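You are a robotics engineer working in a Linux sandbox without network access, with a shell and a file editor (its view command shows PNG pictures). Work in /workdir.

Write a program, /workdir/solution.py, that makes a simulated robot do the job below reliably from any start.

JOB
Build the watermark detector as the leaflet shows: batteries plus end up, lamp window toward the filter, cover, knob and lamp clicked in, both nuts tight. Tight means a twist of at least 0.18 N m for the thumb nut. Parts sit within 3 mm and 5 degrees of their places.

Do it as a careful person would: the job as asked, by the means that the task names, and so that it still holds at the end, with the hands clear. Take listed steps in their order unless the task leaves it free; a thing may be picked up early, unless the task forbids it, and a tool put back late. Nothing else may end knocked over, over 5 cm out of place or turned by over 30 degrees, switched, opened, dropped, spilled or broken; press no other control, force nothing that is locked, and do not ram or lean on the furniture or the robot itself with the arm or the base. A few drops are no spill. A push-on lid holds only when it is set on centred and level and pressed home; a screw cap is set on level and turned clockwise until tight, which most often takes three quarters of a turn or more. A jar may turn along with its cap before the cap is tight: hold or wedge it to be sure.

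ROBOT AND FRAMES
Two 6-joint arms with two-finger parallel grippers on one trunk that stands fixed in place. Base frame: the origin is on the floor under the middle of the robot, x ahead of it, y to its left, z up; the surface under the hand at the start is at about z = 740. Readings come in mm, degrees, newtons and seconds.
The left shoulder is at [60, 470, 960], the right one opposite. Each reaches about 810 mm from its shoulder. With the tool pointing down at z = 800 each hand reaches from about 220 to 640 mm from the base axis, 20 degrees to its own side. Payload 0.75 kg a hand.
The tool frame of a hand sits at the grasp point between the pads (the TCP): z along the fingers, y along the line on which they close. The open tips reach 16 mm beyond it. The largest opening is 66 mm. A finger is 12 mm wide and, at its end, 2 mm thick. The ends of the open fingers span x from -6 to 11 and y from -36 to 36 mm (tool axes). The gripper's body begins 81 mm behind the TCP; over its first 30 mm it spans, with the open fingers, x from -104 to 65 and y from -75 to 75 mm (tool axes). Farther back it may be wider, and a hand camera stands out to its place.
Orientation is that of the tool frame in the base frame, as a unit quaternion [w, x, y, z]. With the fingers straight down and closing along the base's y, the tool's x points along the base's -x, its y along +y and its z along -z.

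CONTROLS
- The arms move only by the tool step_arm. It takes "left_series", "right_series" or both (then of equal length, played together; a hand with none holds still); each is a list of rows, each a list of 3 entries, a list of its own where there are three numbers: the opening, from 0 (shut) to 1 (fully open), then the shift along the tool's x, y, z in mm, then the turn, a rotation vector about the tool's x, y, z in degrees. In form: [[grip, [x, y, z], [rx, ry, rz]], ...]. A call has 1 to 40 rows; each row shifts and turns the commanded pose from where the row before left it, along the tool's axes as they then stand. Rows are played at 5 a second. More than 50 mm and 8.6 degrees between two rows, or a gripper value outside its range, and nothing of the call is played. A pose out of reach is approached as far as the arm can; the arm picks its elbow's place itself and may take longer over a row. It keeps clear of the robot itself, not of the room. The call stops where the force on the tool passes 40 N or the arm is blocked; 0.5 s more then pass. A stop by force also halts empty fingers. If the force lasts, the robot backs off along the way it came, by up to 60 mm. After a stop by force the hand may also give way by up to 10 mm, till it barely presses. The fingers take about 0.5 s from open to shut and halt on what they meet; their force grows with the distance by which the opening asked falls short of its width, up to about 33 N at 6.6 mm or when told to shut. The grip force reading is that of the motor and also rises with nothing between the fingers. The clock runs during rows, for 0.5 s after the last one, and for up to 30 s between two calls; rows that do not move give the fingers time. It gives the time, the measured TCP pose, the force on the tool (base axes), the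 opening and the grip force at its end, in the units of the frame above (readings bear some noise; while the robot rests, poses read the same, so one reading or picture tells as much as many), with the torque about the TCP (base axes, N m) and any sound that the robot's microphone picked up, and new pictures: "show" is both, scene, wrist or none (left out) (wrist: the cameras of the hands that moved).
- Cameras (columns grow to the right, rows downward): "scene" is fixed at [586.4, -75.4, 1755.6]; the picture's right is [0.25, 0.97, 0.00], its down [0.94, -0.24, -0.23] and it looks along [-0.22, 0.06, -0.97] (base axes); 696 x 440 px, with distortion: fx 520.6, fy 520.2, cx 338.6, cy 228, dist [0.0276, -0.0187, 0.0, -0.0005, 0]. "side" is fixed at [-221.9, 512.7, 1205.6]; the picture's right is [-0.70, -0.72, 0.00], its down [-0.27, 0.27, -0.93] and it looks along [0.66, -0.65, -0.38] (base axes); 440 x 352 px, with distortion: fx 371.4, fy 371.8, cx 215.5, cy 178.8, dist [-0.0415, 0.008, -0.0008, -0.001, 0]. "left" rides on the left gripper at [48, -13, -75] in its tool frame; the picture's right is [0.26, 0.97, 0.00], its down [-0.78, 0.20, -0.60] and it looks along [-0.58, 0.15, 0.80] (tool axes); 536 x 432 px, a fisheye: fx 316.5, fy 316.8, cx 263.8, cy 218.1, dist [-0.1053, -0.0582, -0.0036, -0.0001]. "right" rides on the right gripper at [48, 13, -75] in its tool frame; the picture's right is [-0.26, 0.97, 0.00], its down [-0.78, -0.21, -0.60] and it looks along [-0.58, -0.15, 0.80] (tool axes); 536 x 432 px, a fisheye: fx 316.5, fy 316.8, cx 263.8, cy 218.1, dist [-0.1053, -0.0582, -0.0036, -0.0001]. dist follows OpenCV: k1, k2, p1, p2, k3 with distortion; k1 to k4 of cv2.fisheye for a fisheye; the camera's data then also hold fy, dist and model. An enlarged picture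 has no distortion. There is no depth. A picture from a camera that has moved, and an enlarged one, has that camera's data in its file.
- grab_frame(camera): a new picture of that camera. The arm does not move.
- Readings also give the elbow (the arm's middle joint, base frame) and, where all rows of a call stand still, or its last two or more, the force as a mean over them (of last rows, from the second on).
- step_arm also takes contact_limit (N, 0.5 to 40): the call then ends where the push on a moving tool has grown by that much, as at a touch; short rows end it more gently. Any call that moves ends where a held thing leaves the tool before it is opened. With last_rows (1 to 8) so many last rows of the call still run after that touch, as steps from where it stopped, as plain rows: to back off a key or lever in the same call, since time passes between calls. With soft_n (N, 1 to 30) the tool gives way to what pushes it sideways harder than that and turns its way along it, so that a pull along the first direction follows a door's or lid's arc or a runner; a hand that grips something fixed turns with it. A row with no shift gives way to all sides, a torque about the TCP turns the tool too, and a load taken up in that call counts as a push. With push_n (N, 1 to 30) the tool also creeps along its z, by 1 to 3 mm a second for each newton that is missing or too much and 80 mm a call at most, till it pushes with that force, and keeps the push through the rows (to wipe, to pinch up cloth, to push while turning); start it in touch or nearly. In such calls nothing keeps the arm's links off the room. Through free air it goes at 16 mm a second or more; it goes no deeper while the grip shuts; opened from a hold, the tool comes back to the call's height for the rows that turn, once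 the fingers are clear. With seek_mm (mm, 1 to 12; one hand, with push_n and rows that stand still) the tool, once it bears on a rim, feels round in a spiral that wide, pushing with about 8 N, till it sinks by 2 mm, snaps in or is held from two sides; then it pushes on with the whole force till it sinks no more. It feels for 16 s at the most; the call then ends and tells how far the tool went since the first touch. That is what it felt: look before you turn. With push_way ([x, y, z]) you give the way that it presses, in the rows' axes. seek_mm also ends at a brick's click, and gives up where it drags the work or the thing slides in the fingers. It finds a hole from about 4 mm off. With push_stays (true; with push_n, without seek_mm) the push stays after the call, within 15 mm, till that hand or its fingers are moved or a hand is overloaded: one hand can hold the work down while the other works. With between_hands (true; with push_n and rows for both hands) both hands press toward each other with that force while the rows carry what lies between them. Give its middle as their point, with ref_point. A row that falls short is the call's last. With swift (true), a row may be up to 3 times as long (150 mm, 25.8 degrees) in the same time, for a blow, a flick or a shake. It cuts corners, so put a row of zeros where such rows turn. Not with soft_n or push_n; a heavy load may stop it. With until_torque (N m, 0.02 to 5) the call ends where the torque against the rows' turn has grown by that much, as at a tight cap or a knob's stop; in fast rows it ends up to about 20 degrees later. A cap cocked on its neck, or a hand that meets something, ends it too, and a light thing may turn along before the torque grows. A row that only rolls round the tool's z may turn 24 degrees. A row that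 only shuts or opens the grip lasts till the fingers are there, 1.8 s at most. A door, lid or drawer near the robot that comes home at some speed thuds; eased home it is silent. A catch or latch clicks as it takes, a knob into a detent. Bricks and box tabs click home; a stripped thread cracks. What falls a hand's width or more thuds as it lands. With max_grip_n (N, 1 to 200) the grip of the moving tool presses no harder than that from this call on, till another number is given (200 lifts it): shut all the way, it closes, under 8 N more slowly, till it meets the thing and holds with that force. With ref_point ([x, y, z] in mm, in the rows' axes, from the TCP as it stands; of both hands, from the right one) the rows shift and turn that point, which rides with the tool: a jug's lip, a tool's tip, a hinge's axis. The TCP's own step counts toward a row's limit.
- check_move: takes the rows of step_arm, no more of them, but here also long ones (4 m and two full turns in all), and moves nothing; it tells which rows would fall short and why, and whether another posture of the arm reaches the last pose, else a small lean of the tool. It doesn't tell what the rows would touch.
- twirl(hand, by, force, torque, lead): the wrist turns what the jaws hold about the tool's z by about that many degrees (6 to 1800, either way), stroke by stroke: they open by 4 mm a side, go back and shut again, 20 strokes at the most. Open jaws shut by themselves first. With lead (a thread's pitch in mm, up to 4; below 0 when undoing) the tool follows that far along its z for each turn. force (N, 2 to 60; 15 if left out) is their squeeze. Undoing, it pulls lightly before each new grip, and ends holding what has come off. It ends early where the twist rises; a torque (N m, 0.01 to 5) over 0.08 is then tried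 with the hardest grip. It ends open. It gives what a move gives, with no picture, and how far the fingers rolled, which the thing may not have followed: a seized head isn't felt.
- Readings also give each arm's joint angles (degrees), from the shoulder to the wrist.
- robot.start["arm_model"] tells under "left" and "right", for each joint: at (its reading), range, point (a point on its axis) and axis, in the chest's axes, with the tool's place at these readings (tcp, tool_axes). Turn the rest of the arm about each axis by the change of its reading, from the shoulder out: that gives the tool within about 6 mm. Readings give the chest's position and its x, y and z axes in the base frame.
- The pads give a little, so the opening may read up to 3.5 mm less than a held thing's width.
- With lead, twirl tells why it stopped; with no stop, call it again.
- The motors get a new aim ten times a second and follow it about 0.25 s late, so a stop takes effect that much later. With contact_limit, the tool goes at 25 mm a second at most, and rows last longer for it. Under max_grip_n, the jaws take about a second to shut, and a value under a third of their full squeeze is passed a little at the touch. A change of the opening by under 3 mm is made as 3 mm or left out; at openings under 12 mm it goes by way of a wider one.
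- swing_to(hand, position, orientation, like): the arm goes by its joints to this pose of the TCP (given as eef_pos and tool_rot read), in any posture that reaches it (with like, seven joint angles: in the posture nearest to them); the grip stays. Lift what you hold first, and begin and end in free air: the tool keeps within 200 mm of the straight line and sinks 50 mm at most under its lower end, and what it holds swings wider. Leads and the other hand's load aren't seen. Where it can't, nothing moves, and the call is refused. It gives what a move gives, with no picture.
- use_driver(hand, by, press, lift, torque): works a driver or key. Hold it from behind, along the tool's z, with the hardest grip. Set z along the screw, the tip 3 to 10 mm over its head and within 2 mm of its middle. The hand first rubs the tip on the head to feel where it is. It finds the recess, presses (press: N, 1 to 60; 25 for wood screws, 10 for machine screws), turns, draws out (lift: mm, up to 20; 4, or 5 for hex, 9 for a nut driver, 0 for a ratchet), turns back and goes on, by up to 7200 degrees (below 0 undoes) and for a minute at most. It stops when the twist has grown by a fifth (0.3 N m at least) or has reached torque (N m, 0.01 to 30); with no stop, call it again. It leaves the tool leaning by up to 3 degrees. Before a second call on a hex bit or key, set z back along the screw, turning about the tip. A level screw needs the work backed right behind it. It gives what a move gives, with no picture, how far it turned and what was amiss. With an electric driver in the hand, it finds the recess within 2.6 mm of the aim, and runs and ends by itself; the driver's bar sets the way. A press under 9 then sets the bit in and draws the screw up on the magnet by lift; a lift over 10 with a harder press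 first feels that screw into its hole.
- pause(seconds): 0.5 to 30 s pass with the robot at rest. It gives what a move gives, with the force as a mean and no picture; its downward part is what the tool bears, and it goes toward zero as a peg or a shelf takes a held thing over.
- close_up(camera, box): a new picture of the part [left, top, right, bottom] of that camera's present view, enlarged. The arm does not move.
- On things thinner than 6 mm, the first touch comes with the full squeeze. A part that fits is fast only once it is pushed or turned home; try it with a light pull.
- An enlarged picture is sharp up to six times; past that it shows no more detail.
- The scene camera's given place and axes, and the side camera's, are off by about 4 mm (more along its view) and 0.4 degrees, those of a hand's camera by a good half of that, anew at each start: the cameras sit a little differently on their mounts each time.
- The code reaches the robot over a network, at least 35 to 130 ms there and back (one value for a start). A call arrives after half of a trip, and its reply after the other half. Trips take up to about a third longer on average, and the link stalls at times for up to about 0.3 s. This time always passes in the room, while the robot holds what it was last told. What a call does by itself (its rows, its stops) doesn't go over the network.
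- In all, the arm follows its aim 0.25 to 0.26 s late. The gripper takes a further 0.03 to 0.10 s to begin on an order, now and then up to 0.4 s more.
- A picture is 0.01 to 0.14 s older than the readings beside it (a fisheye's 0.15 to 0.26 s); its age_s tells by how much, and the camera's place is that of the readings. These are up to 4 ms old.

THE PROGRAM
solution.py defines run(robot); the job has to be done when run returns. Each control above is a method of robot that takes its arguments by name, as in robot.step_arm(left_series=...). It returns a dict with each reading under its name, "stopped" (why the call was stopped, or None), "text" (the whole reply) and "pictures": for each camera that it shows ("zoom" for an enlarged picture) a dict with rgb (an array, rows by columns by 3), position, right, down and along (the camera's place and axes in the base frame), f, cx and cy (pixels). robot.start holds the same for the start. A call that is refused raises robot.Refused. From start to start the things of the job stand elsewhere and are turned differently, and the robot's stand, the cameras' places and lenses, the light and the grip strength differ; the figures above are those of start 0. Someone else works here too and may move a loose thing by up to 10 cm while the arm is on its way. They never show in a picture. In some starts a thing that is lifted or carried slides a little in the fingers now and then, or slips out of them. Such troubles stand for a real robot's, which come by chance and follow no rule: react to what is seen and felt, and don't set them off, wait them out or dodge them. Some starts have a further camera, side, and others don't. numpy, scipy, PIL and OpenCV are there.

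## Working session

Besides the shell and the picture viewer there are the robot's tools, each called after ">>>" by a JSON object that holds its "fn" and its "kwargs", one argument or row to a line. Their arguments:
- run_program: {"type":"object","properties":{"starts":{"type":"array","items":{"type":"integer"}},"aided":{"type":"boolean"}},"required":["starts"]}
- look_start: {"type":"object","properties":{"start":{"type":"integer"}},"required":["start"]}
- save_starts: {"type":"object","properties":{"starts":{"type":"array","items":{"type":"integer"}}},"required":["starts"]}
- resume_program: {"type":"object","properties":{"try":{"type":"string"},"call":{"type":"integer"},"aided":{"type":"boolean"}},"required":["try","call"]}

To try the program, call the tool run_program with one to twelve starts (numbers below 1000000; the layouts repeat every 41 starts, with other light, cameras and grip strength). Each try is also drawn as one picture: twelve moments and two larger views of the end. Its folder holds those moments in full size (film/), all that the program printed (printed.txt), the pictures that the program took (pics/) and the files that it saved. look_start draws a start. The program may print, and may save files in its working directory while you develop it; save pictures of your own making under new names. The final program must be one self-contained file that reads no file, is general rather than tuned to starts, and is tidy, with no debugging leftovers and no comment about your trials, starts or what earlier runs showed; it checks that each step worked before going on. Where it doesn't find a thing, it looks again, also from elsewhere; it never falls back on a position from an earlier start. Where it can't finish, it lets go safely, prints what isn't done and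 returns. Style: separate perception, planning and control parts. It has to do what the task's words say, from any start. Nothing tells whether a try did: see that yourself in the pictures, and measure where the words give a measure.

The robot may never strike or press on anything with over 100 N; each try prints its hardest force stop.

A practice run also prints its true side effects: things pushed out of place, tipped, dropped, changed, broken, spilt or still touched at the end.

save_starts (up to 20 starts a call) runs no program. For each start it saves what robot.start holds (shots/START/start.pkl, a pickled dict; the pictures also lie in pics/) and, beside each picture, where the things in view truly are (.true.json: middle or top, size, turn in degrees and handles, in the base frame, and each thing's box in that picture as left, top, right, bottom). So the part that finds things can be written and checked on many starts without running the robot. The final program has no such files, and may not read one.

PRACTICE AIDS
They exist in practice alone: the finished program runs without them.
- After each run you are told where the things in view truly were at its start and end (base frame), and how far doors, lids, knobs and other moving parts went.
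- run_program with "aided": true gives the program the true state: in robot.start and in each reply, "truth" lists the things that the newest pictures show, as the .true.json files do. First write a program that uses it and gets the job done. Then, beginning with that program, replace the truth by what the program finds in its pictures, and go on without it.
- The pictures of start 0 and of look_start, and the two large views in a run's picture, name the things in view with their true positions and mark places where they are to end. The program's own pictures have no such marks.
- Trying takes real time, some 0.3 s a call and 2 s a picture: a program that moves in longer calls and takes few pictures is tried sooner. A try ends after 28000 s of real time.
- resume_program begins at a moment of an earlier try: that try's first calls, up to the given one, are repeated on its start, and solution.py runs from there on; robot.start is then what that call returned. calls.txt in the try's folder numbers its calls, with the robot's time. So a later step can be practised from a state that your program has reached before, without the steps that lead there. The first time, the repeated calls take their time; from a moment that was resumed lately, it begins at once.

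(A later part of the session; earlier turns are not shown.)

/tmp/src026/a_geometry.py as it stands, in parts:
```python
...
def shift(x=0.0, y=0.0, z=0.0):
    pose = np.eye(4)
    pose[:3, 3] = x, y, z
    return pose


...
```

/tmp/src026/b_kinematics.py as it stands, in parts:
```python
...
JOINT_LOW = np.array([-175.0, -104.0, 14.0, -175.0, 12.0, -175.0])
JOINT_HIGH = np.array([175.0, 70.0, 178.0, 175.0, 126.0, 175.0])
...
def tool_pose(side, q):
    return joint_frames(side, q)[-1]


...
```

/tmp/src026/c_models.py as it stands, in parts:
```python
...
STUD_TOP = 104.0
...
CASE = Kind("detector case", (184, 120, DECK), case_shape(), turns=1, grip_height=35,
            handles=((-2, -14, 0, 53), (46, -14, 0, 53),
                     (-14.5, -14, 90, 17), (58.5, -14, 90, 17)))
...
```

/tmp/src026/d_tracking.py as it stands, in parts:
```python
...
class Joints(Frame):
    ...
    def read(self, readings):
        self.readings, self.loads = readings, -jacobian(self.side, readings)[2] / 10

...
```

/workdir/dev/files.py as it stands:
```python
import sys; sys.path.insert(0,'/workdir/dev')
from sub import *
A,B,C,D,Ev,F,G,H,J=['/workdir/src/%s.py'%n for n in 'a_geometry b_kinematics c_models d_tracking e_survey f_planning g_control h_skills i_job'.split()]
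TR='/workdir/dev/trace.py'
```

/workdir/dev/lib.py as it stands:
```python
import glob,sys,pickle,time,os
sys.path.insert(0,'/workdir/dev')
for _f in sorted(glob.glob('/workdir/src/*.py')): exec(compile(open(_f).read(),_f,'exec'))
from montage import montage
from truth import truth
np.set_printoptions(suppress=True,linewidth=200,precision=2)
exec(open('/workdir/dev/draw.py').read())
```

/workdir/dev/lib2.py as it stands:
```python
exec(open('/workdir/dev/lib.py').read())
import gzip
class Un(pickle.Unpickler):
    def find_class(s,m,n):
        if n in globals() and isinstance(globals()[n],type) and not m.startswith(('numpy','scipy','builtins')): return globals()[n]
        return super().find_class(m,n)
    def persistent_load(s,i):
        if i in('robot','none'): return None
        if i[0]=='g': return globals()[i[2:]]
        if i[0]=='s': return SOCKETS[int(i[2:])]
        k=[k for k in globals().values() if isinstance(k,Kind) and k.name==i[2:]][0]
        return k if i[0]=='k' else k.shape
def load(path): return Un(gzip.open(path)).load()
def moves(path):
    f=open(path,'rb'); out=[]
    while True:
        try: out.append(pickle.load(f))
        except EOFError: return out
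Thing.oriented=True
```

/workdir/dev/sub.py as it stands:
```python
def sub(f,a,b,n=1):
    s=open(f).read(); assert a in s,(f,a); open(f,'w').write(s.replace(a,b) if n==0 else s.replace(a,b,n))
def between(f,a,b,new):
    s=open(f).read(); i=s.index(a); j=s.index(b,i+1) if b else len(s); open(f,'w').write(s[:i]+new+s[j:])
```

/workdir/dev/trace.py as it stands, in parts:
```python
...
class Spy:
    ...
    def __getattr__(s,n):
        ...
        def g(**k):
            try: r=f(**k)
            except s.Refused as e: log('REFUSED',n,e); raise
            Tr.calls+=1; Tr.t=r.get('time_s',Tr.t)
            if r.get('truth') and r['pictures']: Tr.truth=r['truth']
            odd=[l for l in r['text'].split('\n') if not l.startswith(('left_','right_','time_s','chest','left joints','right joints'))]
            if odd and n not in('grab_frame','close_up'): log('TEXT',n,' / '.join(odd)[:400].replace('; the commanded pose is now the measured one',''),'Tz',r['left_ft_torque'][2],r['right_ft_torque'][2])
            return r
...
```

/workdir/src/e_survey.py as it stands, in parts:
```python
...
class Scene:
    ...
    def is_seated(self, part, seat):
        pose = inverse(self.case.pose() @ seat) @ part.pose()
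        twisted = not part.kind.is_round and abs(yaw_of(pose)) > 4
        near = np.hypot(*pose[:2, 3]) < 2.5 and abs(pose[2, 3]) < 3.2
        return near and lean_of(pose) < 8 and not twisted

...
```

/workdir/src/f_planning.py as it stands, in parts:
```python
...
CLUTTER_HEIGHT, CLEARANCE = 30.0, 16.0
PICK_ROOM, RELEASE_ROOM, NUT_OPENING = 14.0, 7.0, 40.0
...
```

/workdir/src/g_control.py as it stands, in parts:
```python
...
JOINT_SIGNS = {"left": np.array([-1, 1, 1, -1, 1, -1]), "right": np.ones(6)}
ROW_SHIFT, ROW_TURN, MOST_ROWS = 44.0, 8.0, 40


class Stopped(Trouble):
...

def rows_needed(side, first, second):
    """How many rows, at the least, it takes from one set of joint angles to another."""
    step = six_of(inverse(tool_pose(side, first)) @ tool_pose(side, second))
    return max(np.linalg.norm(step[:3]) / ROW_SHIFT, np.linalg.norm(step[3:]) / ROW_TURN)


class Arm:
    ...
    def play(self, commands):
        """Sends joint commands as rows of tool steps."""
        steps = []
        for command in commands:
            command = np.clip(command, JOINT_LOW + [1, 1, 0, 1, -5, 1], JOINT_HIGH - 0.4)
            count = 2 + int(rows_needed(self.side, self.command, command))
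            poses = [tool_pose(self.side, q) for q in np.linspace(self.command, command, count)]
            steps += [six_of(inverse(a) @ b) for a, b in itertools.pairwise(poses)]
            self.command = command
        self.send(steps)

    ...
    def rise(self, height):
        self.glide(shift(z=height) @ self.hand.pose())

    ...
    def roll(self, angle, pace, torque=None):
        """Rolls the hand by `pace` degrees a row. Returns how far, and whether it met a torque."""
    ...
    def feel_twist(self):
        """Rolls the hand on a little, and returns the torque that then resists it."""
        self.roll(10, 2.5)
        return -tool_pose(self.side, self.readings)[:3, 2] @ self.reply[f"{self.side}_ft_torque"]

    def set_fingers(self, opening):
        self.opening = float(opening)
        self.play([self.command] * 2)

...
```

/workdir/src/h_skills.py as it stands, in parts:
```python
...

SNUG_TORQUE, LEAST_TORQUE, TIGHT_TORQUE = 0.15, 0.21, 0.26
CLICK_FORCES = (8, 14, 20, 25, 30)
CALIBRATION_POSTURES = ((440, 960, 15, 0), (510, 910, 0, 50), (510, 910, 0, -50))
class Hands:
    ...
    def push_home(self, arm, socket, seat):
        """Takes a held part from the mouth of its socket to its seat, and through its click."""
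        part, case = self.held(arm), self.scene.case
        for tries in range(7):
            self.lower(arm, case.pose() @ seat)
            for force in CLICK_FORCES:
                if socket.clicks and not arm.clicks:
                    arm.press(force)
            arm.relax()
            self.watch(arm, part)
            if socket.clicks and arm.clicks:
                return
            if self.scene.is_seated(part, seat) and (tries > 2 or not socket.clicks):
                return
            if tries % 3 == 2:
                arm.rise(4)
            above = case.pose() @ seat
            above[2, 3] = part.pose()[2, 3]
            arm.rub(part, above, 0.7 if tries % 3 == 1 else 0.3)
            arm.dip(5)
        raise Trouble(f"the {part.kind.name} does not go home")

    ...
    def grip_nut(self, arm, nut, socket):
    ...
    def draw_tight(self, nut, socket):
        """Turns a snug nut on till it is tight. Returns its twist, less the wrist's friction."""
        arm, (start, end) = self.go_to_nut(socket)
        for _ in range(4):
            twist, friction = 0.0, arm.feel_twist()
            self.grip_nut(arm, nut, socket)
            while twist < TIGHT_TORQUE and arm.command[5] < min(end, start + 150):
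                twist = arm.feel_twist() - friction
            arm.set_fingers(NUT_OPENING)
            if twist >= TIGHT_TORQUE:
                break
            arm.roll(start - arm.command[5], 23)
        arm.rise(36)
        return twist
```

View /workdir/view/a.png

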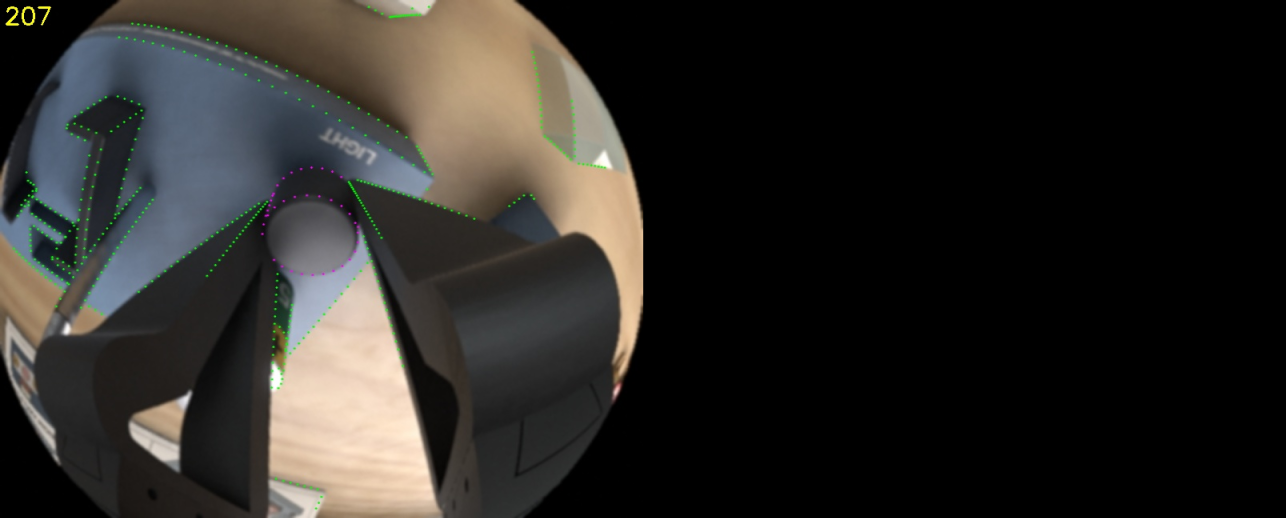

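```bash
cd /workdir && cat > /tmp/p.py <<'EOF'
exec(open('/workdir/dev/lib2.py').read())
for m in moves('runs/027_start119/moves.pkl'):
    if 204<=m['call']<=216 or 266<=m['call']<=273: print(m['call'],m['who'][-3:],'tcp',tool_pose(m['side'],m['q'])[:3,3].round(1),m['F'].round())
EOF
python3 /tmp/p.py; grep -B7 -A9 'press 25' runs/02[2-6]_start*/out.txt | sed -E 's/runs.//; s/.out.txt//; s/  +/ /g' | cut -c1-210
```

```text
204 ['enter', 'trim', 'trim'] tcp [ 423.3 -123.   803.3] [0. 1. 1.]
205 ['dip', 'dip', 'steer'] tcp [ 422.7 -124.3  795.2] [0. 2. 1.]
208 ['glide', 'move', 'steer'] tcp [ 422.9 -123.6  788.3] [-4. -5.  4.]
209 ['dip', 'dip', 'steer'] tcp [ 423.  -123.5  788.2] [-7. -6.  9.]
210 ['push_home', 'press', 'ease_to'] tcp [ 422.9 -123.6  788. ] [ 2.  2. 12.]
211 ['push_home', 'press', 'ease_to'] tcp [ 422.9 -123.7  787.5] [ 2.  2. 24.]
212 ['push_home', 'press', 'ease_to'] tcp [ 422.9 -123.8  787.6] [ 4.  3. 29.]
213 ['push_home', 'press', 'ease_to'] tcp [ 422.9 -124.   787.6] [ 3.  2. 34.]
214 ['push_home', 'press', 'ease_to'] tcp [ 422.5 -123.5  788.1] [1. 1. 6.]
215 ['attempt', 'free_hand', 'relax'] tcp [ 422.4 -123.4  788.3] [-0. -0. -1.]
216 ['glide', 'move', 'steer'] tcp [ 425.1 -121.1  829.1] [ 0.  0. -3.]
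266 ['enter', 'trim', 'trim'] tcp [ 422.8 -123.3  805.9] [-2. -2.  0.]
267 ['enter', 'trim', 'trim'] tcp [ 424.9 -123.5  805.9] [-1. -1.  1.]
268 ['dip', 'dip', 'steer'] tcp [ 423.1 -124.3  797.1] [-1. -0.  2.]
271 ['glide', 'move', 'steer'] tcp [ 422.8 -123.9  790.1] [-1. -0. 12.]
272 ['dip', 'dip', 'steer'] tcp [ 422.8 -123.9  790.1] [-2. -2. 12.]
273 ['fit', 'push_home', 'relax'] tcp [ 422.7 -123.8  790.1] [-0.  0.  0.]
023_start25- 427 619s dip -0.6 moved [0. 0. 0.] F [0.5 0.7 0.7]
023_start25- 429 620s look l fing case[0.91] d[ 0. -0.2 -0.2] seen2 lamp[0.94] d[-0.2 -0.1 0.1 -0.1 0.2 0.1] incase[21.8 41.8 26.1] lean1.2 yaw0.2 TRUE[22.3 42.4] z27.0 t179
023_start25- 429 620s PUSH_HOME left lamp [22. 42. 18.]
023_start25- 431 624s dip 4.0 moved [ 0.14 0.07 -0.13] F [ 0.3 -1.3 11.1]
023_start25- 432 625s press 8 moved [ 0.02 -0.19 -0.28] F [ 5.6 -6.1 14.9]
023_start25- 433 626s press 14 moved [-0.38 0.04 -0.06] F [ 2.5 -2.1 14.7]
023_start25- 434 628s press 20 moved [-0.01 -0.95 -0.96] F [ 9.4 -9.5 26.1]
023_start25: 435 629s press 25 moved [ 0.01 0.05 -0.15] F [10.6 -8.4 32.5]
023_start25- 436 631s TEXT step_arm stops so far: 1, the hardest at 40 N / stopped in row 4 (left hand): the force on the tool passed its limit at 40 N (the readings are from after the stop) Tz 0.01 0.0
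023_start25- 436 631s TROUBLE stopped in row 4 (left hand): the force on the tool passed its limit at 40 N (the readings are from after the stop); the commanded pose is now the measured one
023_start25- 436 631s FREE_HAND left
023_start25- 437 632s TEXT step_arm stops so far: 1, the hardest at 40 N Tz -0.03 0.02
023_start25- 438 634s TEXT step_arm stops so far: 1, the hardest at 40 N Tz 0.01 0.02
023_start25- 439 635s TEXT pause stops so far: 1, the hardest at 40 N Tz -0.05 -0.02
023_start25- 440 635s look l fing case[0.89] d[-0.7 0.8 0.3] seen2 lamp[0.89] d[-0.9 -1. 0.5 -1.4 1.1 -0.2] incase[25.2 45. 60.9] lean1.1 yaw-0.0 TRUE[24.2 44.4] z62.0 t178
023_start25- 440 635s SET_DOWN left
023_start25- 441 636s TEXT swing_to stops so far: 1, the hardest at 40 N Tz 0.0 0.01
--
023_start25- 498 706s TEXT step_arm stops so far: 1, the hardest at 40 N Tz 0.06 -0.04
023_start25- 498 706s press 8 moved [ 0.14 -0.05 -0.18] F [-2.6 1.6 12.4]
023_start25- 499 707s TEXT step_arm stops so far: 1, the hardest at 40 N Tz 0.08 0.01
023_start25- 499 707s press 14 moved [-0.09 0.04 -0.05] F [ 1.1 -2. 17.4]
023_start25- 500 709s TEXT step_arm stops so far: 1, the hardest at 40 N Tz 0.02 -0.01
023_start25- 500 709s press 20 moved [-0.02 0.15 -0.2 ] F [ 2.4 -1.4 21.4]
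023_start25- 501 710s TEXT step_arm stops so far: 1, the hardest at 40 N Tz -0.01 -0.01
023_start25: 501 710s press 25 moved [ 0.08 -0.02 -0.15] F [ 5.3 -4.4 31.7]
023_start25- 502 712s TEXT step_arm stops so far: 2, the hardest at 40 N / stopped in row 4 (left hand): the force on the tool passed its limit at 40 N (the readings are from after the stop) Tz 0.0 -0.01
023_start25- 502 712s TROUBLE stopped in row 4 (left hand): the force on the tool passed its limit at 40 N (the readings are from after the stop); the commanded pose is now the measured one
023_start25- 502 712s FREE_HAND left
023_start25- 503 713s TEXT step_arm stops so far: 2, the hardest at 40 N Tz 0.06 0.02
023_start25- 504 715s TEXT step_arm stops so far: 2, the hardest at 40 N Tz 0.0 0.02
023_start25- 505 716s TEXT pause stops so far: 2, the hardest at 40 N Tz -0.05 0.01
023_start25- 506 716s look l fing case[0.88] d[-0.5 0.2 -0.1] seen2 lamp[0.89] d[-0.2 -0.5 0.1 -0.7 0.4 -0.3] incase[25.3 46.5 61.2] lean1.2 yaw-0.3 TRUE[25.2 46.4] z61.0 t179
023_start25- 506 716s SET_DOWN left
023_start25- 507 717s TEXT swing_to stops so far: 2, the hardest at 40 N Tz 0.02 0.01
--
023_start25- 566 788s TEXT step_arm stops so far: 2, the hardest at 40 N Tz 0.02 -0.01
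023_start25- 566 788s press 8 moved [ 0.03 0.01 -0.12] F [ 5.9 -6.9 15. ]
023_start25- 567 789s TEXT step_arm stops so far: 2, the hardest at 40 N Tz 0.07 -0.02
023_start25- 567 789s press 14 moved [-0.09 0. -0.02] F [ 3.5 -4.2 19.3]
023_start25- 568 791s TEXT step_arm stops so far: 2, the hardest at 40 N Tz 0.03 0.02
023_start25- 568 791s press 20 moved [ 0.03 0.11 -0.22] F [ 3.6 -2.2 24.7]
023_start25- 569 792s TEXT step_arm stops so far: 2, the hardest at 40 N Tz -0.01 0.01
023_start25: 569 792s press 25 moved [-0.01 0.04 -0.11] F [ 7. -6.2 32.2]
023_start25- 570 794s TEXT step_arm stops so far: 3, the hardest at 40 N / stopped in row 4 (left hand): the force on the tool passed its limit at 40 N (the readings are from after the stop) Tz 0.04 0.03
023_start25- 570 794s TROUBLE stopped in row 4 (left hand): the force on the tool passed its limit at 40 N (the readings are from after the stop); the commanded pose is now the measured one
023_start25- 570 794s FAILED plug-in lamp
023_start25- 570 794s FINISH
023_start25- 570 794s FREE_HAND left
023_start25- 571 795s TEXT step_arm stops so far: 3, the hardest at 40 N Tz 0.07 0.0
023_start25- 572 797s TEXT step_arm stops so far: 3, the hardest at 40 N Tz 0.03 0.03
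023_start25- 573 798s TEXT pause stops so far: 3, the hardest at 40 N Tz 0.01 -0.01
023_start25- 574 798s look l fing case[0.9] d[-0.5 0.5 -0.3] seen2 lamp[0.87] d[-0.4 -0.7 0.1 -1.1 0.6 -0.2] incase[25.5 46. 61.4] lean1.5 yaw-0.2 TRUE[25.2 45.4] z61.0 t178
```

```bash
cd /workdir && python3 - <<'EOF'
exec(open('/workdir/dev/files.py').read())
sub(H,"CLICK_FORCES = (8, 14, 20, 25, 30)","CLICK_FORCES = (8, 14, 20, 24)")
sub(H,'''            if socket.clicks and arm.clicks:
                return
            if self.scene.is_seated(part, seat) and (tries > 2 or not socket.clicks):
                return
            if tries % 3 == 2:
''','''            is_home = arm.clicks > 0 if socket.clicks else self.scene.is_seated(part, seat)
            if is_home:
                return
            if socket.clicks or tries % 3 == 2:
''')
sub(G,'''            command = np.clip(command, JOINT_LOW + [1, 1, 0, 1, -5, 1], JOINT_HIGH - 0.4)
            count''','''            count''')
sub(G,"        for command in commands:\n            count","        for command in map(within_limits, commands):\n            count")
sub(G,'''def rows_needed(''','''def within_limits(command):
    """A command that the joints can follow. The elbow stays bent, as a straight arm sways."""
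    lack = max(0, LEAST_ELBOW - command[2], 2 * (command[1] - JOINT_HIGH[1] + 0.4))
    command = command + lack * np.array([0, -0.5, 1, 0, -0.5, 0])
    return command.clip(JOINT_LOW + [1, 1, 0, 1, -5, 1], JOINT_HIGH - 0.4)


def rows_needed(''')
sub(G,"ROW_SHIFT, ROW_TURN, MOST_ROWS = 44.0, 8.0, 40\n","ROW_SHIFT, ROW_TURN, MOST_ROWS = 44.0, 8.0, 40\nLEAST_ELBOW = 22.0\n")
sub(G,"self.roll(10, 2.5)","self.roll(5, 2.5)")
sub(H,'''            twist, friction = 0.0, arm.feel_twist()
            self.grip_nut(arm, nut, socket)
            while twist < TIGHT_TORQUE and arm.command[5] < min(end, start + 150):
                twist = arm.feel_twist() - friction
            arm.set_fingers(NUT_OPENING)
            if twist >= TIGHT_TORQUE:
                break
            arm.roll(start - arm.command[5], 23)
        arm.rise(36)
        return twist
''','''            last_two, friction = (0.0, 0.0), max(0.0, arm.feel_twist())
            self.grip_nut(arm, nut, socket)
            while min(last_two) < TIGHT_TORQUE and arm.command[5] < min(end, start + 150):
                last_two = last_two[1], arm.feel_twist() - friction
            arm.set_fingers(NUT_OPENING)
            if min(last_two) >= TIGHT_TORQUE:
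                break
            arm.roll(start - arm.command[5], 23)
        arm.rise(36)
        return min(last_two)
''')
sub(H,"0.15, 0.21, 0.26","0.15, 0.2, 0.25")
sub(TR,"'left joints','right joints'))]","'left joints','right joints','stops so far'))]")
EOF
python3 dev/lint.py | tail -1; sed -n 1,325p src/c_models.py
```

```text
blank runs 0 trailing 0 long 0
# ======================================================================================
# Models of the fingers and of the kit
# ======================================================================================

TABLE = 740.0
DECK = 32.0
SHAFT_TOP = 44.0
BRACKET_TOP = 56.0
STUD_TOP = 104.0
UP, DOWN = (0, 0, 1), (0, 0, -1)


def rectangle(x0, x1, y0, y1):
    return [(x0, y0), (x1, y0), (x1, y1), (x0, y1)]


def centred(width, depth, x=0.0, y=0.0):
    return rectangle(x - width / 2, x + width / 2, y - depth / 2, y + depth / 2)


class Solid:
    """A convex body."""

    def __init__(self, corners):
        self.corners = np.array(corners, float)
        self.planes = np.unique(ConvexHull(self.corners).equations.round(5), axis=0)

    def holds(self, points, growth):
        return (points @ self.planes[:, :3].T + self.planes[:, 3] < growth).all(axis=-1)

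    def hides(self, points, eye, growth):
        """Whether the body, grown a little, cuts the line from each point to the eye."""
        near = points @ self.planes[:, :3].T + self.planes[:, 3] - growth
        far = self.planes[:, :3] @ eye + self.planes[:, 3] - growth
        crossing = near / np.where(abs(near - far) < 1e-9, 1e-9, near - far)
        enters = np.where(near > 0, np.where(far > 0, 2.0, crossing), 0.0).max(axis=1)
        leaves = np.where((near <= 0) & (far > 0), crossing, 1.0).min(axis=1)
        return enters < leaves


class Shape:
    """The edges, the bulk and the colours of a rigid thing."""

    def __init__(self, spacing=3.0):
        self.spacing = spacing
        self.points, self.tangents = [], []
        self.rods, self.solids, self.patches = [], [], []

    def line(self, start, end):
        start, end = np.array(start, float), np.array(end, float)
        count = max(2, round(np.linalg.norm(end - start) / self.spacing))
        self.points.append(np.linspace(start, end, count + 2)[1:-1])
        self.tangents.append(np.tile(unit(end - start), (count, 1)))
        return self

    def loop(self, corners):
        for k, corner in enumerate(corners):
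            self.line(corners[k - 1], corner)
        return self

    def outline(self, corners, z):
        return self.loop([(*corner, z) for corner in corners])

    def circle(self, radius, z, x=0.0, y=0.0):
        spokes = ring(1.0, max(10, round(2.4 * radius)))
        self.points.append(np.c_[spokes * radius + [x, y], np.full(len(spokes), z)])
        self.tangents.append(np.c_[-spokes[:, 1], spokes[:, 0], np.zeros(len(spokes))])
        return self

    def bulk(self, corners, low, high):
        self.solids.append(Solid([(*corner, z) for corner in corners for z in (low, high)]))
        return self

    def cage(self, corners, low, high):
        for corner in corners:
            self.line((*corner, low), (*corner, high))
        return self.outline(corners, low).outline(corners, high)

    def box(self, width, depth, height):
        return self.cage(centred(width, depth), 0, height).bulk(centred(width, depth), 0, height)

    def rod(self, radius, low, high, x=0.0, y=0.0):
        self.rods.append((np.array([x, y]), radius, np.arange(low + 2, high - 1.5, 2.5)))
        return self.bulk(ring(radius, 16) + [x, y], low, high)

    def paint(self, colour, normal, xs, ys, zs):
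        self.patches.append((colour, np.array(normal, float), lattice(xs, ys, zs)))
        return self

    def paint_box(self, colour, size):
        for axis, sign in itertools.product(range(3), (-1, 1)):
            spans = [np.array([-0.38, 0.38]) * length for length in size]
            spans[axis] = np.array([sign * size[axis] / 2])
            self.paint(colour, sign * np.eye(3)[axis], spans[0], spans[1], spans[2] + size[2] / 2)
        return self

    def paint_ends(self, colour, spread, low, high):
        span = -spread, spread
        return self.paint(colour, UP, span, span, [high]).paint(colour, DOWN, span, span, [low])

    def paint_round(self, colour, radius, zs):
        for x, y in ring(1.0, 12):
            self.paint(colour, (x, y, 0), [radius * x], [radius * y], zs)
        return self

    def edges(self, eye):
        """Points on the edges, and on the outlines of rods as an eye sees them, with tangents."""
        points, tangents = list(self.points), list(self.tangents)
        for middle, radius, heights in self.rods:
            toward = eye[:2] - middle
            spread = np.arccos(radius / max(radius, np.hypot(*toward)))
            for angle in np.arctan2(toward[1], toward[0]) + np.array([-spread, spread]):
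                foot = middle + radius * np.array([np.cos(angle), np.sin(angle)])
                points.append(np.c_[np.tile(foot, (len(heights), 1)), heights])
                tangents.append(np.tile([0.0, 0.0, 1.0], (len(heights), 1)))
        return np.concatenate(points), np.concatenate(tangents)

    def corners(self):
        return np.concatenate([solid.corners for solid in self.solids])


# Cross-sections of a finger: z, lowest and highest x, inner and outer y beyond half the gap.
FINGER_SECTIONS = np.array([[TIP, -0.8, 9.2, 0.0, 1.7], [-40.0, -20.6, 20.2, 5.4, 25.6],
                            [-50.0, -24.0, 33.0, 6.3, 30.0], [-81.0, -30.0, 36.0, 6.3, 42.0]])


def fingers_shape(gap):
    shape = Shape(spacing=2.0)
    for sign in (1, -1):
        sections = [[(x, sign * (gap / 2 + y), z) for x, y in rectangle(*spans)]
                    for z, *spans in FINGER_SECTIONS]
        shape.solids += [Solid(lower + upper) for lower, upper in zip(sections, sections[1:])]
        tip, root = np.array(sections[:2])
        shape.line(tip[0], tip[1]).line(tip[1], tip[0])
        for corner in range(3):
            shape.line(tip[corner], 0.25 * tip[corner] + 0.75 * root[corner])
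    return shape


def case_shape():
    """The body with its wells, shaft and slots, and the brackets and studs of the press."""
    body = centred(184, 119.8)
    shape = Shape(spacing=4.0).cage(body, 2, DECK).bulk(body, 2, DECK)
    shape.paint("blue", UP, (-86, -40, 82), (-48, 0, 48), [DECK])
    shape.circle(13.75, DECK, -66, 6).circle(13.75, DECK, -66, 36)
    shape.rod(2.9, DECK, SHAFT_TOP, -66, -38)
    shape.outline(centred(45.6, 9.7, 22, 20), DECK).outline(centred(41.4, 21.7, 22, 42), DECK)
    bracket = np.array([(16.4, 23), (16.4, 26.2), (31.7, 26.2), (31.7, -26.2),
                        (16.4, -26.2), (16.4, -23), (28.2, -23), (28.2, 23)])
    for sign in (1, -1):
        corners = bracket * [sign, 1] + [22, -14]
        shape.cage(corners, DECK, BRACKET_TOP)
        for wall in ([0, 1, 2, 7], [2, 3, 6, 7], [3, 4, 5, 6]):
            shape.bulk(corners[wall], DECK - 1, BRACKET_TOP)
        shape.rod(2.9, DECK, STUD_TOP, 22 + 42 * sign, -14)
    return shape


def battery_shape():
    shape = Shape().rod(13, 0, 48).circle(13, 0).circle(13, 34.7).circle(13, 48).circle(3.2, 50)
    shape.paint_round("green", 13, (8, 30)).paint_round("yellow", 13, [42])
    return shape.paint_ends("grey", 6, 0, 48)


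def knob_shape():
    shape = Shape().rod(11, 0, 15.2).circle(10.9, 0.3).circle(10.9, 15.2).circle(3.5, 0)
    return shape.paint_ends("dark", 5, 0, 16).paint_round("dark", 11, [8])


def nut_shape():
    shape = Shape().rod(13.5, 3, 14).circle(13.5, 3).circle(13.6, 14).circle(3.1, 14)
    shape.circle(3.1, 0).circle(8, 0).bulk(ring(8, 12), 0, 3)
    return shape.paint_ends("brass", 6.5, 3, 14).paint_round("brass", 13.5, [8])


def cover_shape():
    return Shape().box(34, 64, 40).outline(centred(29, 59), 0).paint_box("blue", (34, 64, 40))


def carrier_shape():
    shape = Shape().box(54, 44, 10).paint_box("red", (54, 44, 10))
    return shape.outline(centred(26.2, 31.2), 10)


def lamp_shape():
    shape = Shape().box(40, 20, 52).paint_box("pale", (40, 20, 52))
    shape.paint("yellow", (0, -1, 0), (-8, -3, 3, 8), [-10], (39, 42, 45))
    return shape.paint("pale", (0, 1, 0), (-8, -3, 3, 8), [10], (39, 42, 45))


def bridge_shape():
    shape = Shape().outline(centred(106, 44), 9).bulk(centred(106, 44), 0, 9)
    shape.paint("grey", (0, 0, 1), (-44, -24, 24, 44), (-14, 14), [9])
    return shape.circle(16.1, 9).circle(3.9, 9, 42).circle(3.9, 9, -42)


def leaflet_shape():
    board = [(-210, 0, 1), (210, 0, 1), (210, 135, 265), (-210, 135, 265)]
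    shape = Shape(spacing=10.0).loop(board)
    shape.solids.append(Solid(board + [(-210, 193, 0), (210, 193, 0)]))
    return shape


@dataclass(eq=False)
class Kind:
    """A sort of thing.

    It looks the same in `turns` turns about its z axis, and also upside down if it is `plain`.
    The edges of its `mark` tell one face from the opposite one. Fingers take it across its middle
    or at one of its `handles` (x, y, yaw, width), with their tips `grip_height` above its foot.
    """
    name: str
    size: tuple
    shape: Shape
    turns: int = 2
    grip_height: float = 2.5
    handles: tuple = ()
    plain: bool = False
    mark: Shape = None

    @property
    def is_round(self):
        return self.turns > 2

    @property
    def radius(self):
        return self.size[0] / 2 if self.is_round else np.hypot(*self.size[:2]) / 2

    @property
    def middle(self):
        return np.array([0.0, 0.0, self.size[2] / 2])

    def rests(self):
        """The ways in which it can lie on the origin: upright, upside down, and on its sides."""
        width, depth, height = self.size
        ways = [(height, turn()), (height, turn(x=180)), (depth, turn(x=90)), (width, turn(y=90)),
                (depth, turn(x=-90)), (width, turn(y=-90))]
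        return [shift(z=tall / 2) @ way @ shift(*-self.middle) for tall, way in ways]

    def distinct_rests(self):
        """Those of its rests that can be told apart."""
        rests = self.rests()[:{1: 6, 2: 4}.get(self.turns, 3)]
        return rests[:1] + rests[2:] if self.plain else rests

    def uprightness(self, pose):
        """1 for a pose in which it stands as it must, 0 on its side and -1 on its head."""
        return abs(pose[2, 2]) if self.plain else pose[2, 2]

    def way_of(self, pose):
        """The number of the rest that a pose is nearest to."""
        return int(np.argmax([rest[2, :3] @ pose[2, :3] for rest in self.rests()]))

    def flips(self, pose):
        """A pose, and those after half a turn about each axis through the middle."""
        return [pose @ shift(*self.middle) @ way @ shift(*-self.middle)
                for way in (turn(), turn(z=180), turn(x=180), turn(y=180))]

    def twins(self, pose):
        return [pose @ turn(z=360 * k / self.turns) for k in range(self.turns)]


def plain_box(name, colour, size, grip_height):
    shape = Shape().box(*size).paint_box(colour, size)
    return Kind(name, size, shape, grip_height=grip_height, plain=True)


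CASE = Kind("detector case", (184, 120, DECK), case_shape(), turns=1, grip_height=35,
            handles=((-2, -14, 0, 53), (46, -14, 0, 53),
                     (-14.5, -14, 90, 17), (58.5, -14, 90, 17)))
BATTERY = Kind("battery", (26, 26, 50), battery_shape(), turns=24, grip_height=27)
KNOB = Kind("dimmer knob", (22, 22, 16), knob_shape(), turns=24, grip_height=4,
            mark=Shape().circle(3.3, 0))
COVER = Kind("battery cover", (34, 64, 40), cover_shape(), grip_height=16,
             mark=Shape().outline(centred(29, 59), 0))
ANVIL = plain_box("anvil plate", "dark", (54, 44, 12), grip_height=3)
CARRIER = Kind("stamp carrier", (54, 44, 10), carrier_shape(),
               mark=Shape().outline(centred(26.2, 31.2), 10))
BLOCK = plain_box("acrylic block", "clear", (54, 44, 28), grip_height=9)
FILTER = plain_box("orange filter", "orange", (44, 8, 62), grip_height=44)
LAMP = Kind("plug-in lamp", (40, 20, 52), lamp_shape(), turns=1, grip_height=30,
            mark=Shape().loop([(x, -10, z) for x, z in rectangle(-13.8, 13.8, 33.8, 47.3)]))
BRIDGE = Kind("pressure bridge", (106, 44, 9), bridge_shape(), plain=True,
              handles=((34.5, 0, 90, 37), (-34.5, 0, 90, 37)))
NUT = Kind("thumb nut", (27, 27, 14), nut_shape(), turns=24, grip_height=4.5,
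           mark=Shape().circle(8, 0).circle(8.1, 2.9))
STAND = Kind("filter stand", (60, 32, 16), Shape().box(60, 32, 16))
LEAFLET = Kind("leaflet", (420, 193, 265), leaflet_shape(), turns=1)
TABLE_TOP = Kind("table", (2000, 2000, TABLE), Shape().bulk(centred(2000, 2000), 0, TABLE))
STAND_FLOOR = 4.0
LEAFLET_SLOPE = 265 / 135
THREAD_PITCH, THREAD_START = 1.0, 97.3


@dataclass(eq=False)
class Socket:
    """A part's place on the case: its foot meets the mouth at `mouth` and is home at `seat`."""
    kind: Kind
    x: float
    y: float
    mouth: float
    seat: float
    clicks: bool = False

    def at(self, height):
        return shift(self.x, self.y, height)


# The steps of the leaflet, in its order.
SOCKETS = [
    Socket(BATTERY, -66, 36, DECK, 18),
    Socket(BATTERY, -66, 6, DECK, 18),
    Socket(KNOB, -66, -38, SHAFT_TOP, DECK, clicks=True),
    Socket(COVER, -66, 21, 66, DECK, clicks=True),
    Socket(ANVIL, 22, -14, BRACKET_TOP, DECK),
    Socket(CARRIER, 22, -14, BRACKET_TOP, 44),
    Socket(BLOCK, 22, -14, BRACKET_TOP, 54),
    Socket(FILTER, 22, 20, DECK, 18),
    Socket(LAMP, 22, 42, DECK, 18, clicks=True),
    Socket(BRIDGE, 22, -14, STUD_TOP, 82),
    Socket(NUT, -20, -14, STUD_TOP, 91),
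    Socket(NUT, 64, -14, STUD_TOP, 91),
]
STUDS = [socket for socket in SOCKETS if socket.kind is NUT]
```

```bash
cd /workdir; ls; wc -l src/*; grep -n "over_studs" -B25 -A25 src/f_planning.py; grep -n "STUD_TOP\|^CLEARANCE" src/*.py
```

```text
dev
pics
runs
shots
solution.py
src
start0
view
   100 src/a_geometry.py
    59 src/b_kinematics.py
   325 src/c_models.py
   471 src/d_tracking.py
   510 src/e_survey.py
   395 src/f_planning.py
   233 src/g_control.py
   329 src/h_skills.py
   239 src/i_job.py
  2661 total
207-        """Those of some picks that can be made on a thing at a pose, the best first."""
208-        costs = [self.cost(side, pose @ grasp.tool, opening_for(grasp.width, PICK_ROOM))
209-                 for _, side, grasp in picks]
210-        return ranked(pick._replace(cost=pick.cost + cost / 2) for pick, cost in zip(picks, costs))
211-
212-    def picks(self, kind, pose):
213-        """All the ways to take a thing, the best first; askew ones only for want of good ones."""
214-        for askew in (False, True):
215-            grasps = grasps_of(kind, kind.way_of(pose), askew)
216-            picks = [Pick(grasp.cost, side, grasp) for grasp in grasps for side in SIDES]
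217-            picks = self.feasible(picks, pose)
218-            if picks and picks[0].cost < 4:
219-                break
220-        return picks
221-
222-    def entry(self, side, grasp, socket, slack=0):
223-        """The cost of fitting a part held in a given way, and its seat in the case's frame."""
224-        steepest = np.radians({NUT: 3, FILTER: 34}.get(socket.kind, 24) + slack)
225-        if grasp.tool[2, 2] > -np.cos(steepest) or np.hypot(*apply(grasp.tool, PAD)[:2]) > 14:
226-            return np.inf, None
227-        case, gap = self.scene.case.pose(), opening_for(grasp.width, RELEASE_ROOM - slack)
228-        seats = socket.kind.twins(socket.at(socket.seat))
229-        costs = [self.cost(side, shift(z=slack) @ case @ seat @ grasp.tool, gap) for seat in seats]
230-        seat, camera = seats[np.argmin(costs)], apply(grasp.tool, CAMERA_MOUNT[side][:3])
231-        seen_end_on = socket.kind is BATTERY and np.hypot(*camera[:2]) < 28
232:        over_studs = shift(z=CASE.size[2] + 2 * CLEARANCE - socket.seat) @ case @ seat @ grasp.tool
233:        return min(costs) + 7 * seen_end_on + 4 * (joint_margin(side, over_studs) < 0), seat
234-
235-    def fitting_picks(self, socket):
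236-        """The ways to hold a part in which it can be fitted, the best first."""
237-        costs, picks = {}, []
238-        for grasp, side in itertools.product(grasps_of(socket.kind), SIDES):
239-            key = side, tuple(grasp.tool[2].round(3)) if socket.kind.is_round else id(grasp)
240-            if key not in costs:
241-                costs[key] = 2 * grasp.cost + self.entry(side, grasp, socket)[0]
242-            picks.append(Pick(costs[key], side, grasp))
243-        return ranked(picks)
244-
245-    def free_places(self, kind, side, farthest, takers, shunned):
246-        """(cost, point) for the best places on the table for a part that is to be taken again."""
247-        bare = (self.scene.watched > 0) & (self.obstacles.tight[::CELL, ::CELL] <= TABLE)
248-        if shunned is not None:
249-            bare &= shunned == 0
250-        room = cv2.distanceTransform(bare.astype(np.uint8), cv2.DIST_L2, 5)[::6, ::6] * CELL
251-        spare = room - min(kind.radius, 45)
252-        places, spare = np.argwhere(spare > 8) * 6 * CELL + MAP_CORNER, spare[spare > 8]
253-        reach = reach_of(side, places)
254-        onward = np.min([reach_of(taker, places) for taker in takers], axis=0)
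255-        costs = sum(excess.clip(0) / 30
256-                    for excess in (onward - 490, 340 - onward, reach - farthest + 70))
257-        costs += (40 - spare).clip(0) / 10
258-        costs += np.linalg.norm(places - self.scene.case.pose()[:2, 3], axis=1) / 300
src/c_models.py:9:STUD_TOP = 104.0
src/c_models.py:155:        shape.rod(2.9, DECK, STUD_TOP, 22 + 42 * sign, -14)
src/c_models.py:319:    Socket(BRIDGE, 22, -14, STUD_TOP, 82),
src/c_models.py:320:    Socket(NUT, -20, -14, STUD_TOP, 91),
src/c_models.py:321:    Socket(NUT, 64, -14, STUD_TOP, 91),
```

```bash
cd /workdir; cat dev/t15.py; cat dev/build.py; cat dev/check.sh
```

```text
"""planner outcomes on checkpoints: t15.py srcdir"""
import sys
exec(open('/workdir/dev/lib2.py').read().replace("open('/workdir/dev/lib.py').read()","open('/workdir/dev/lib.py').read().replace('/workdir/src',sys.argv[1])"))
for d in sorted(glob.glob('runs/022_start*'))[:6]:
    job,_=load(sorted(glob.glob(d+'/st/*make_room.pkl'))[0]); sc=job.scene
    step,way=Planner(sc,sc.case).station(job.open_sockets()); print(d,step,[p.kind.name for p in way])
    for f in sorted(glob.glob(d+'/st/*_fit.pkl')):
        job,(socket,)=load(f); sc=job.scene
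        for part in sc.loose_parts():
            if part.kind is socket.kind:
                r=Planner(sc,part).route(part,socket); print(' ',part.kind.name,r and (r.side,round(float(r.cost),2),r.direct,six_of(r.grasp.tool).round(1).tolist()))
"""build.py [extra dev files...] : concatenates src/*.py (+extras) into solution.py"""
import glob,sys
def source(extra=()):
    return '\n\n'.join(open(f).read().rstrip('\n')+'\n' for f in sorted(glob.glob('/workdir/src/*.py'))+list(extra))
if __name__=='__main__':
    s=source(sys.argv[1:]); compile(s,'solution.py','exec'); open('/workdir/solution.py','w').write(s); print(len(s.splitlines()),'lines')
#!/bin/bash
for d in /workdir/runs/$1_start*; do f=$d/out.txt; echo "$(basename $d) snaps $(grep -c 'heard: snap' $f) other: $(grep 'heard' $f | grep -v snap | sed -E 's/ +[0-9]+s +TEXT step_arm//' | tr '\n' ';') tight: $(sed -n '/TIGHTEN/,$p' $f | grep -E ' roll .*True' | sed -E 's/.*roll (-?[0-9]+) of [0-9]+ True T ([-0-9.]+).*/\1:\2/' | tr '\n' ' ') $(grep -c EXC $f) $(grep END $f | sed 's/.*END//')"; done
```

```bash
cd /workdir; python3 - <<'E'
exec(open('/workdir/dev/files.py').read())
sub(F,"shift(z=CASE.size[2] + 2 * CLEARANCE - socket.seat)","shift(z=STUD_TOP + 2 * CLEARANCE - socket.seat)")
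E
grep -n "CLEARANCE" src/*.py | head; time python3 dev/t15.py /workdir/src > /tmp/o3.txt; diff /tmp/o2.txt /tmp/o3.txt
```

```text
src/f_planning.py:8:CLUTTER_HEIGHT, CLEARANCE = 30.0, 16.0
src/f_planning.py:232:        over_studs = shift(z=STUD_TOP + 2 * CLEARANCE - socket.seat) @ case @ seat @ grasp.tool
src/f_planning.py:380:        lifted = [shift(z=np.clip(CLEARANCE - headroom(pose), 0, 130)) @ pose
src/f_planning.py:391:                if all(headroom(tool_pose(side, q)) > CLEARANCE - 4 for q in in_steps(stops, 2)):
real	0m24.057s
user	0m20.299s
sys	0m2.078s
```

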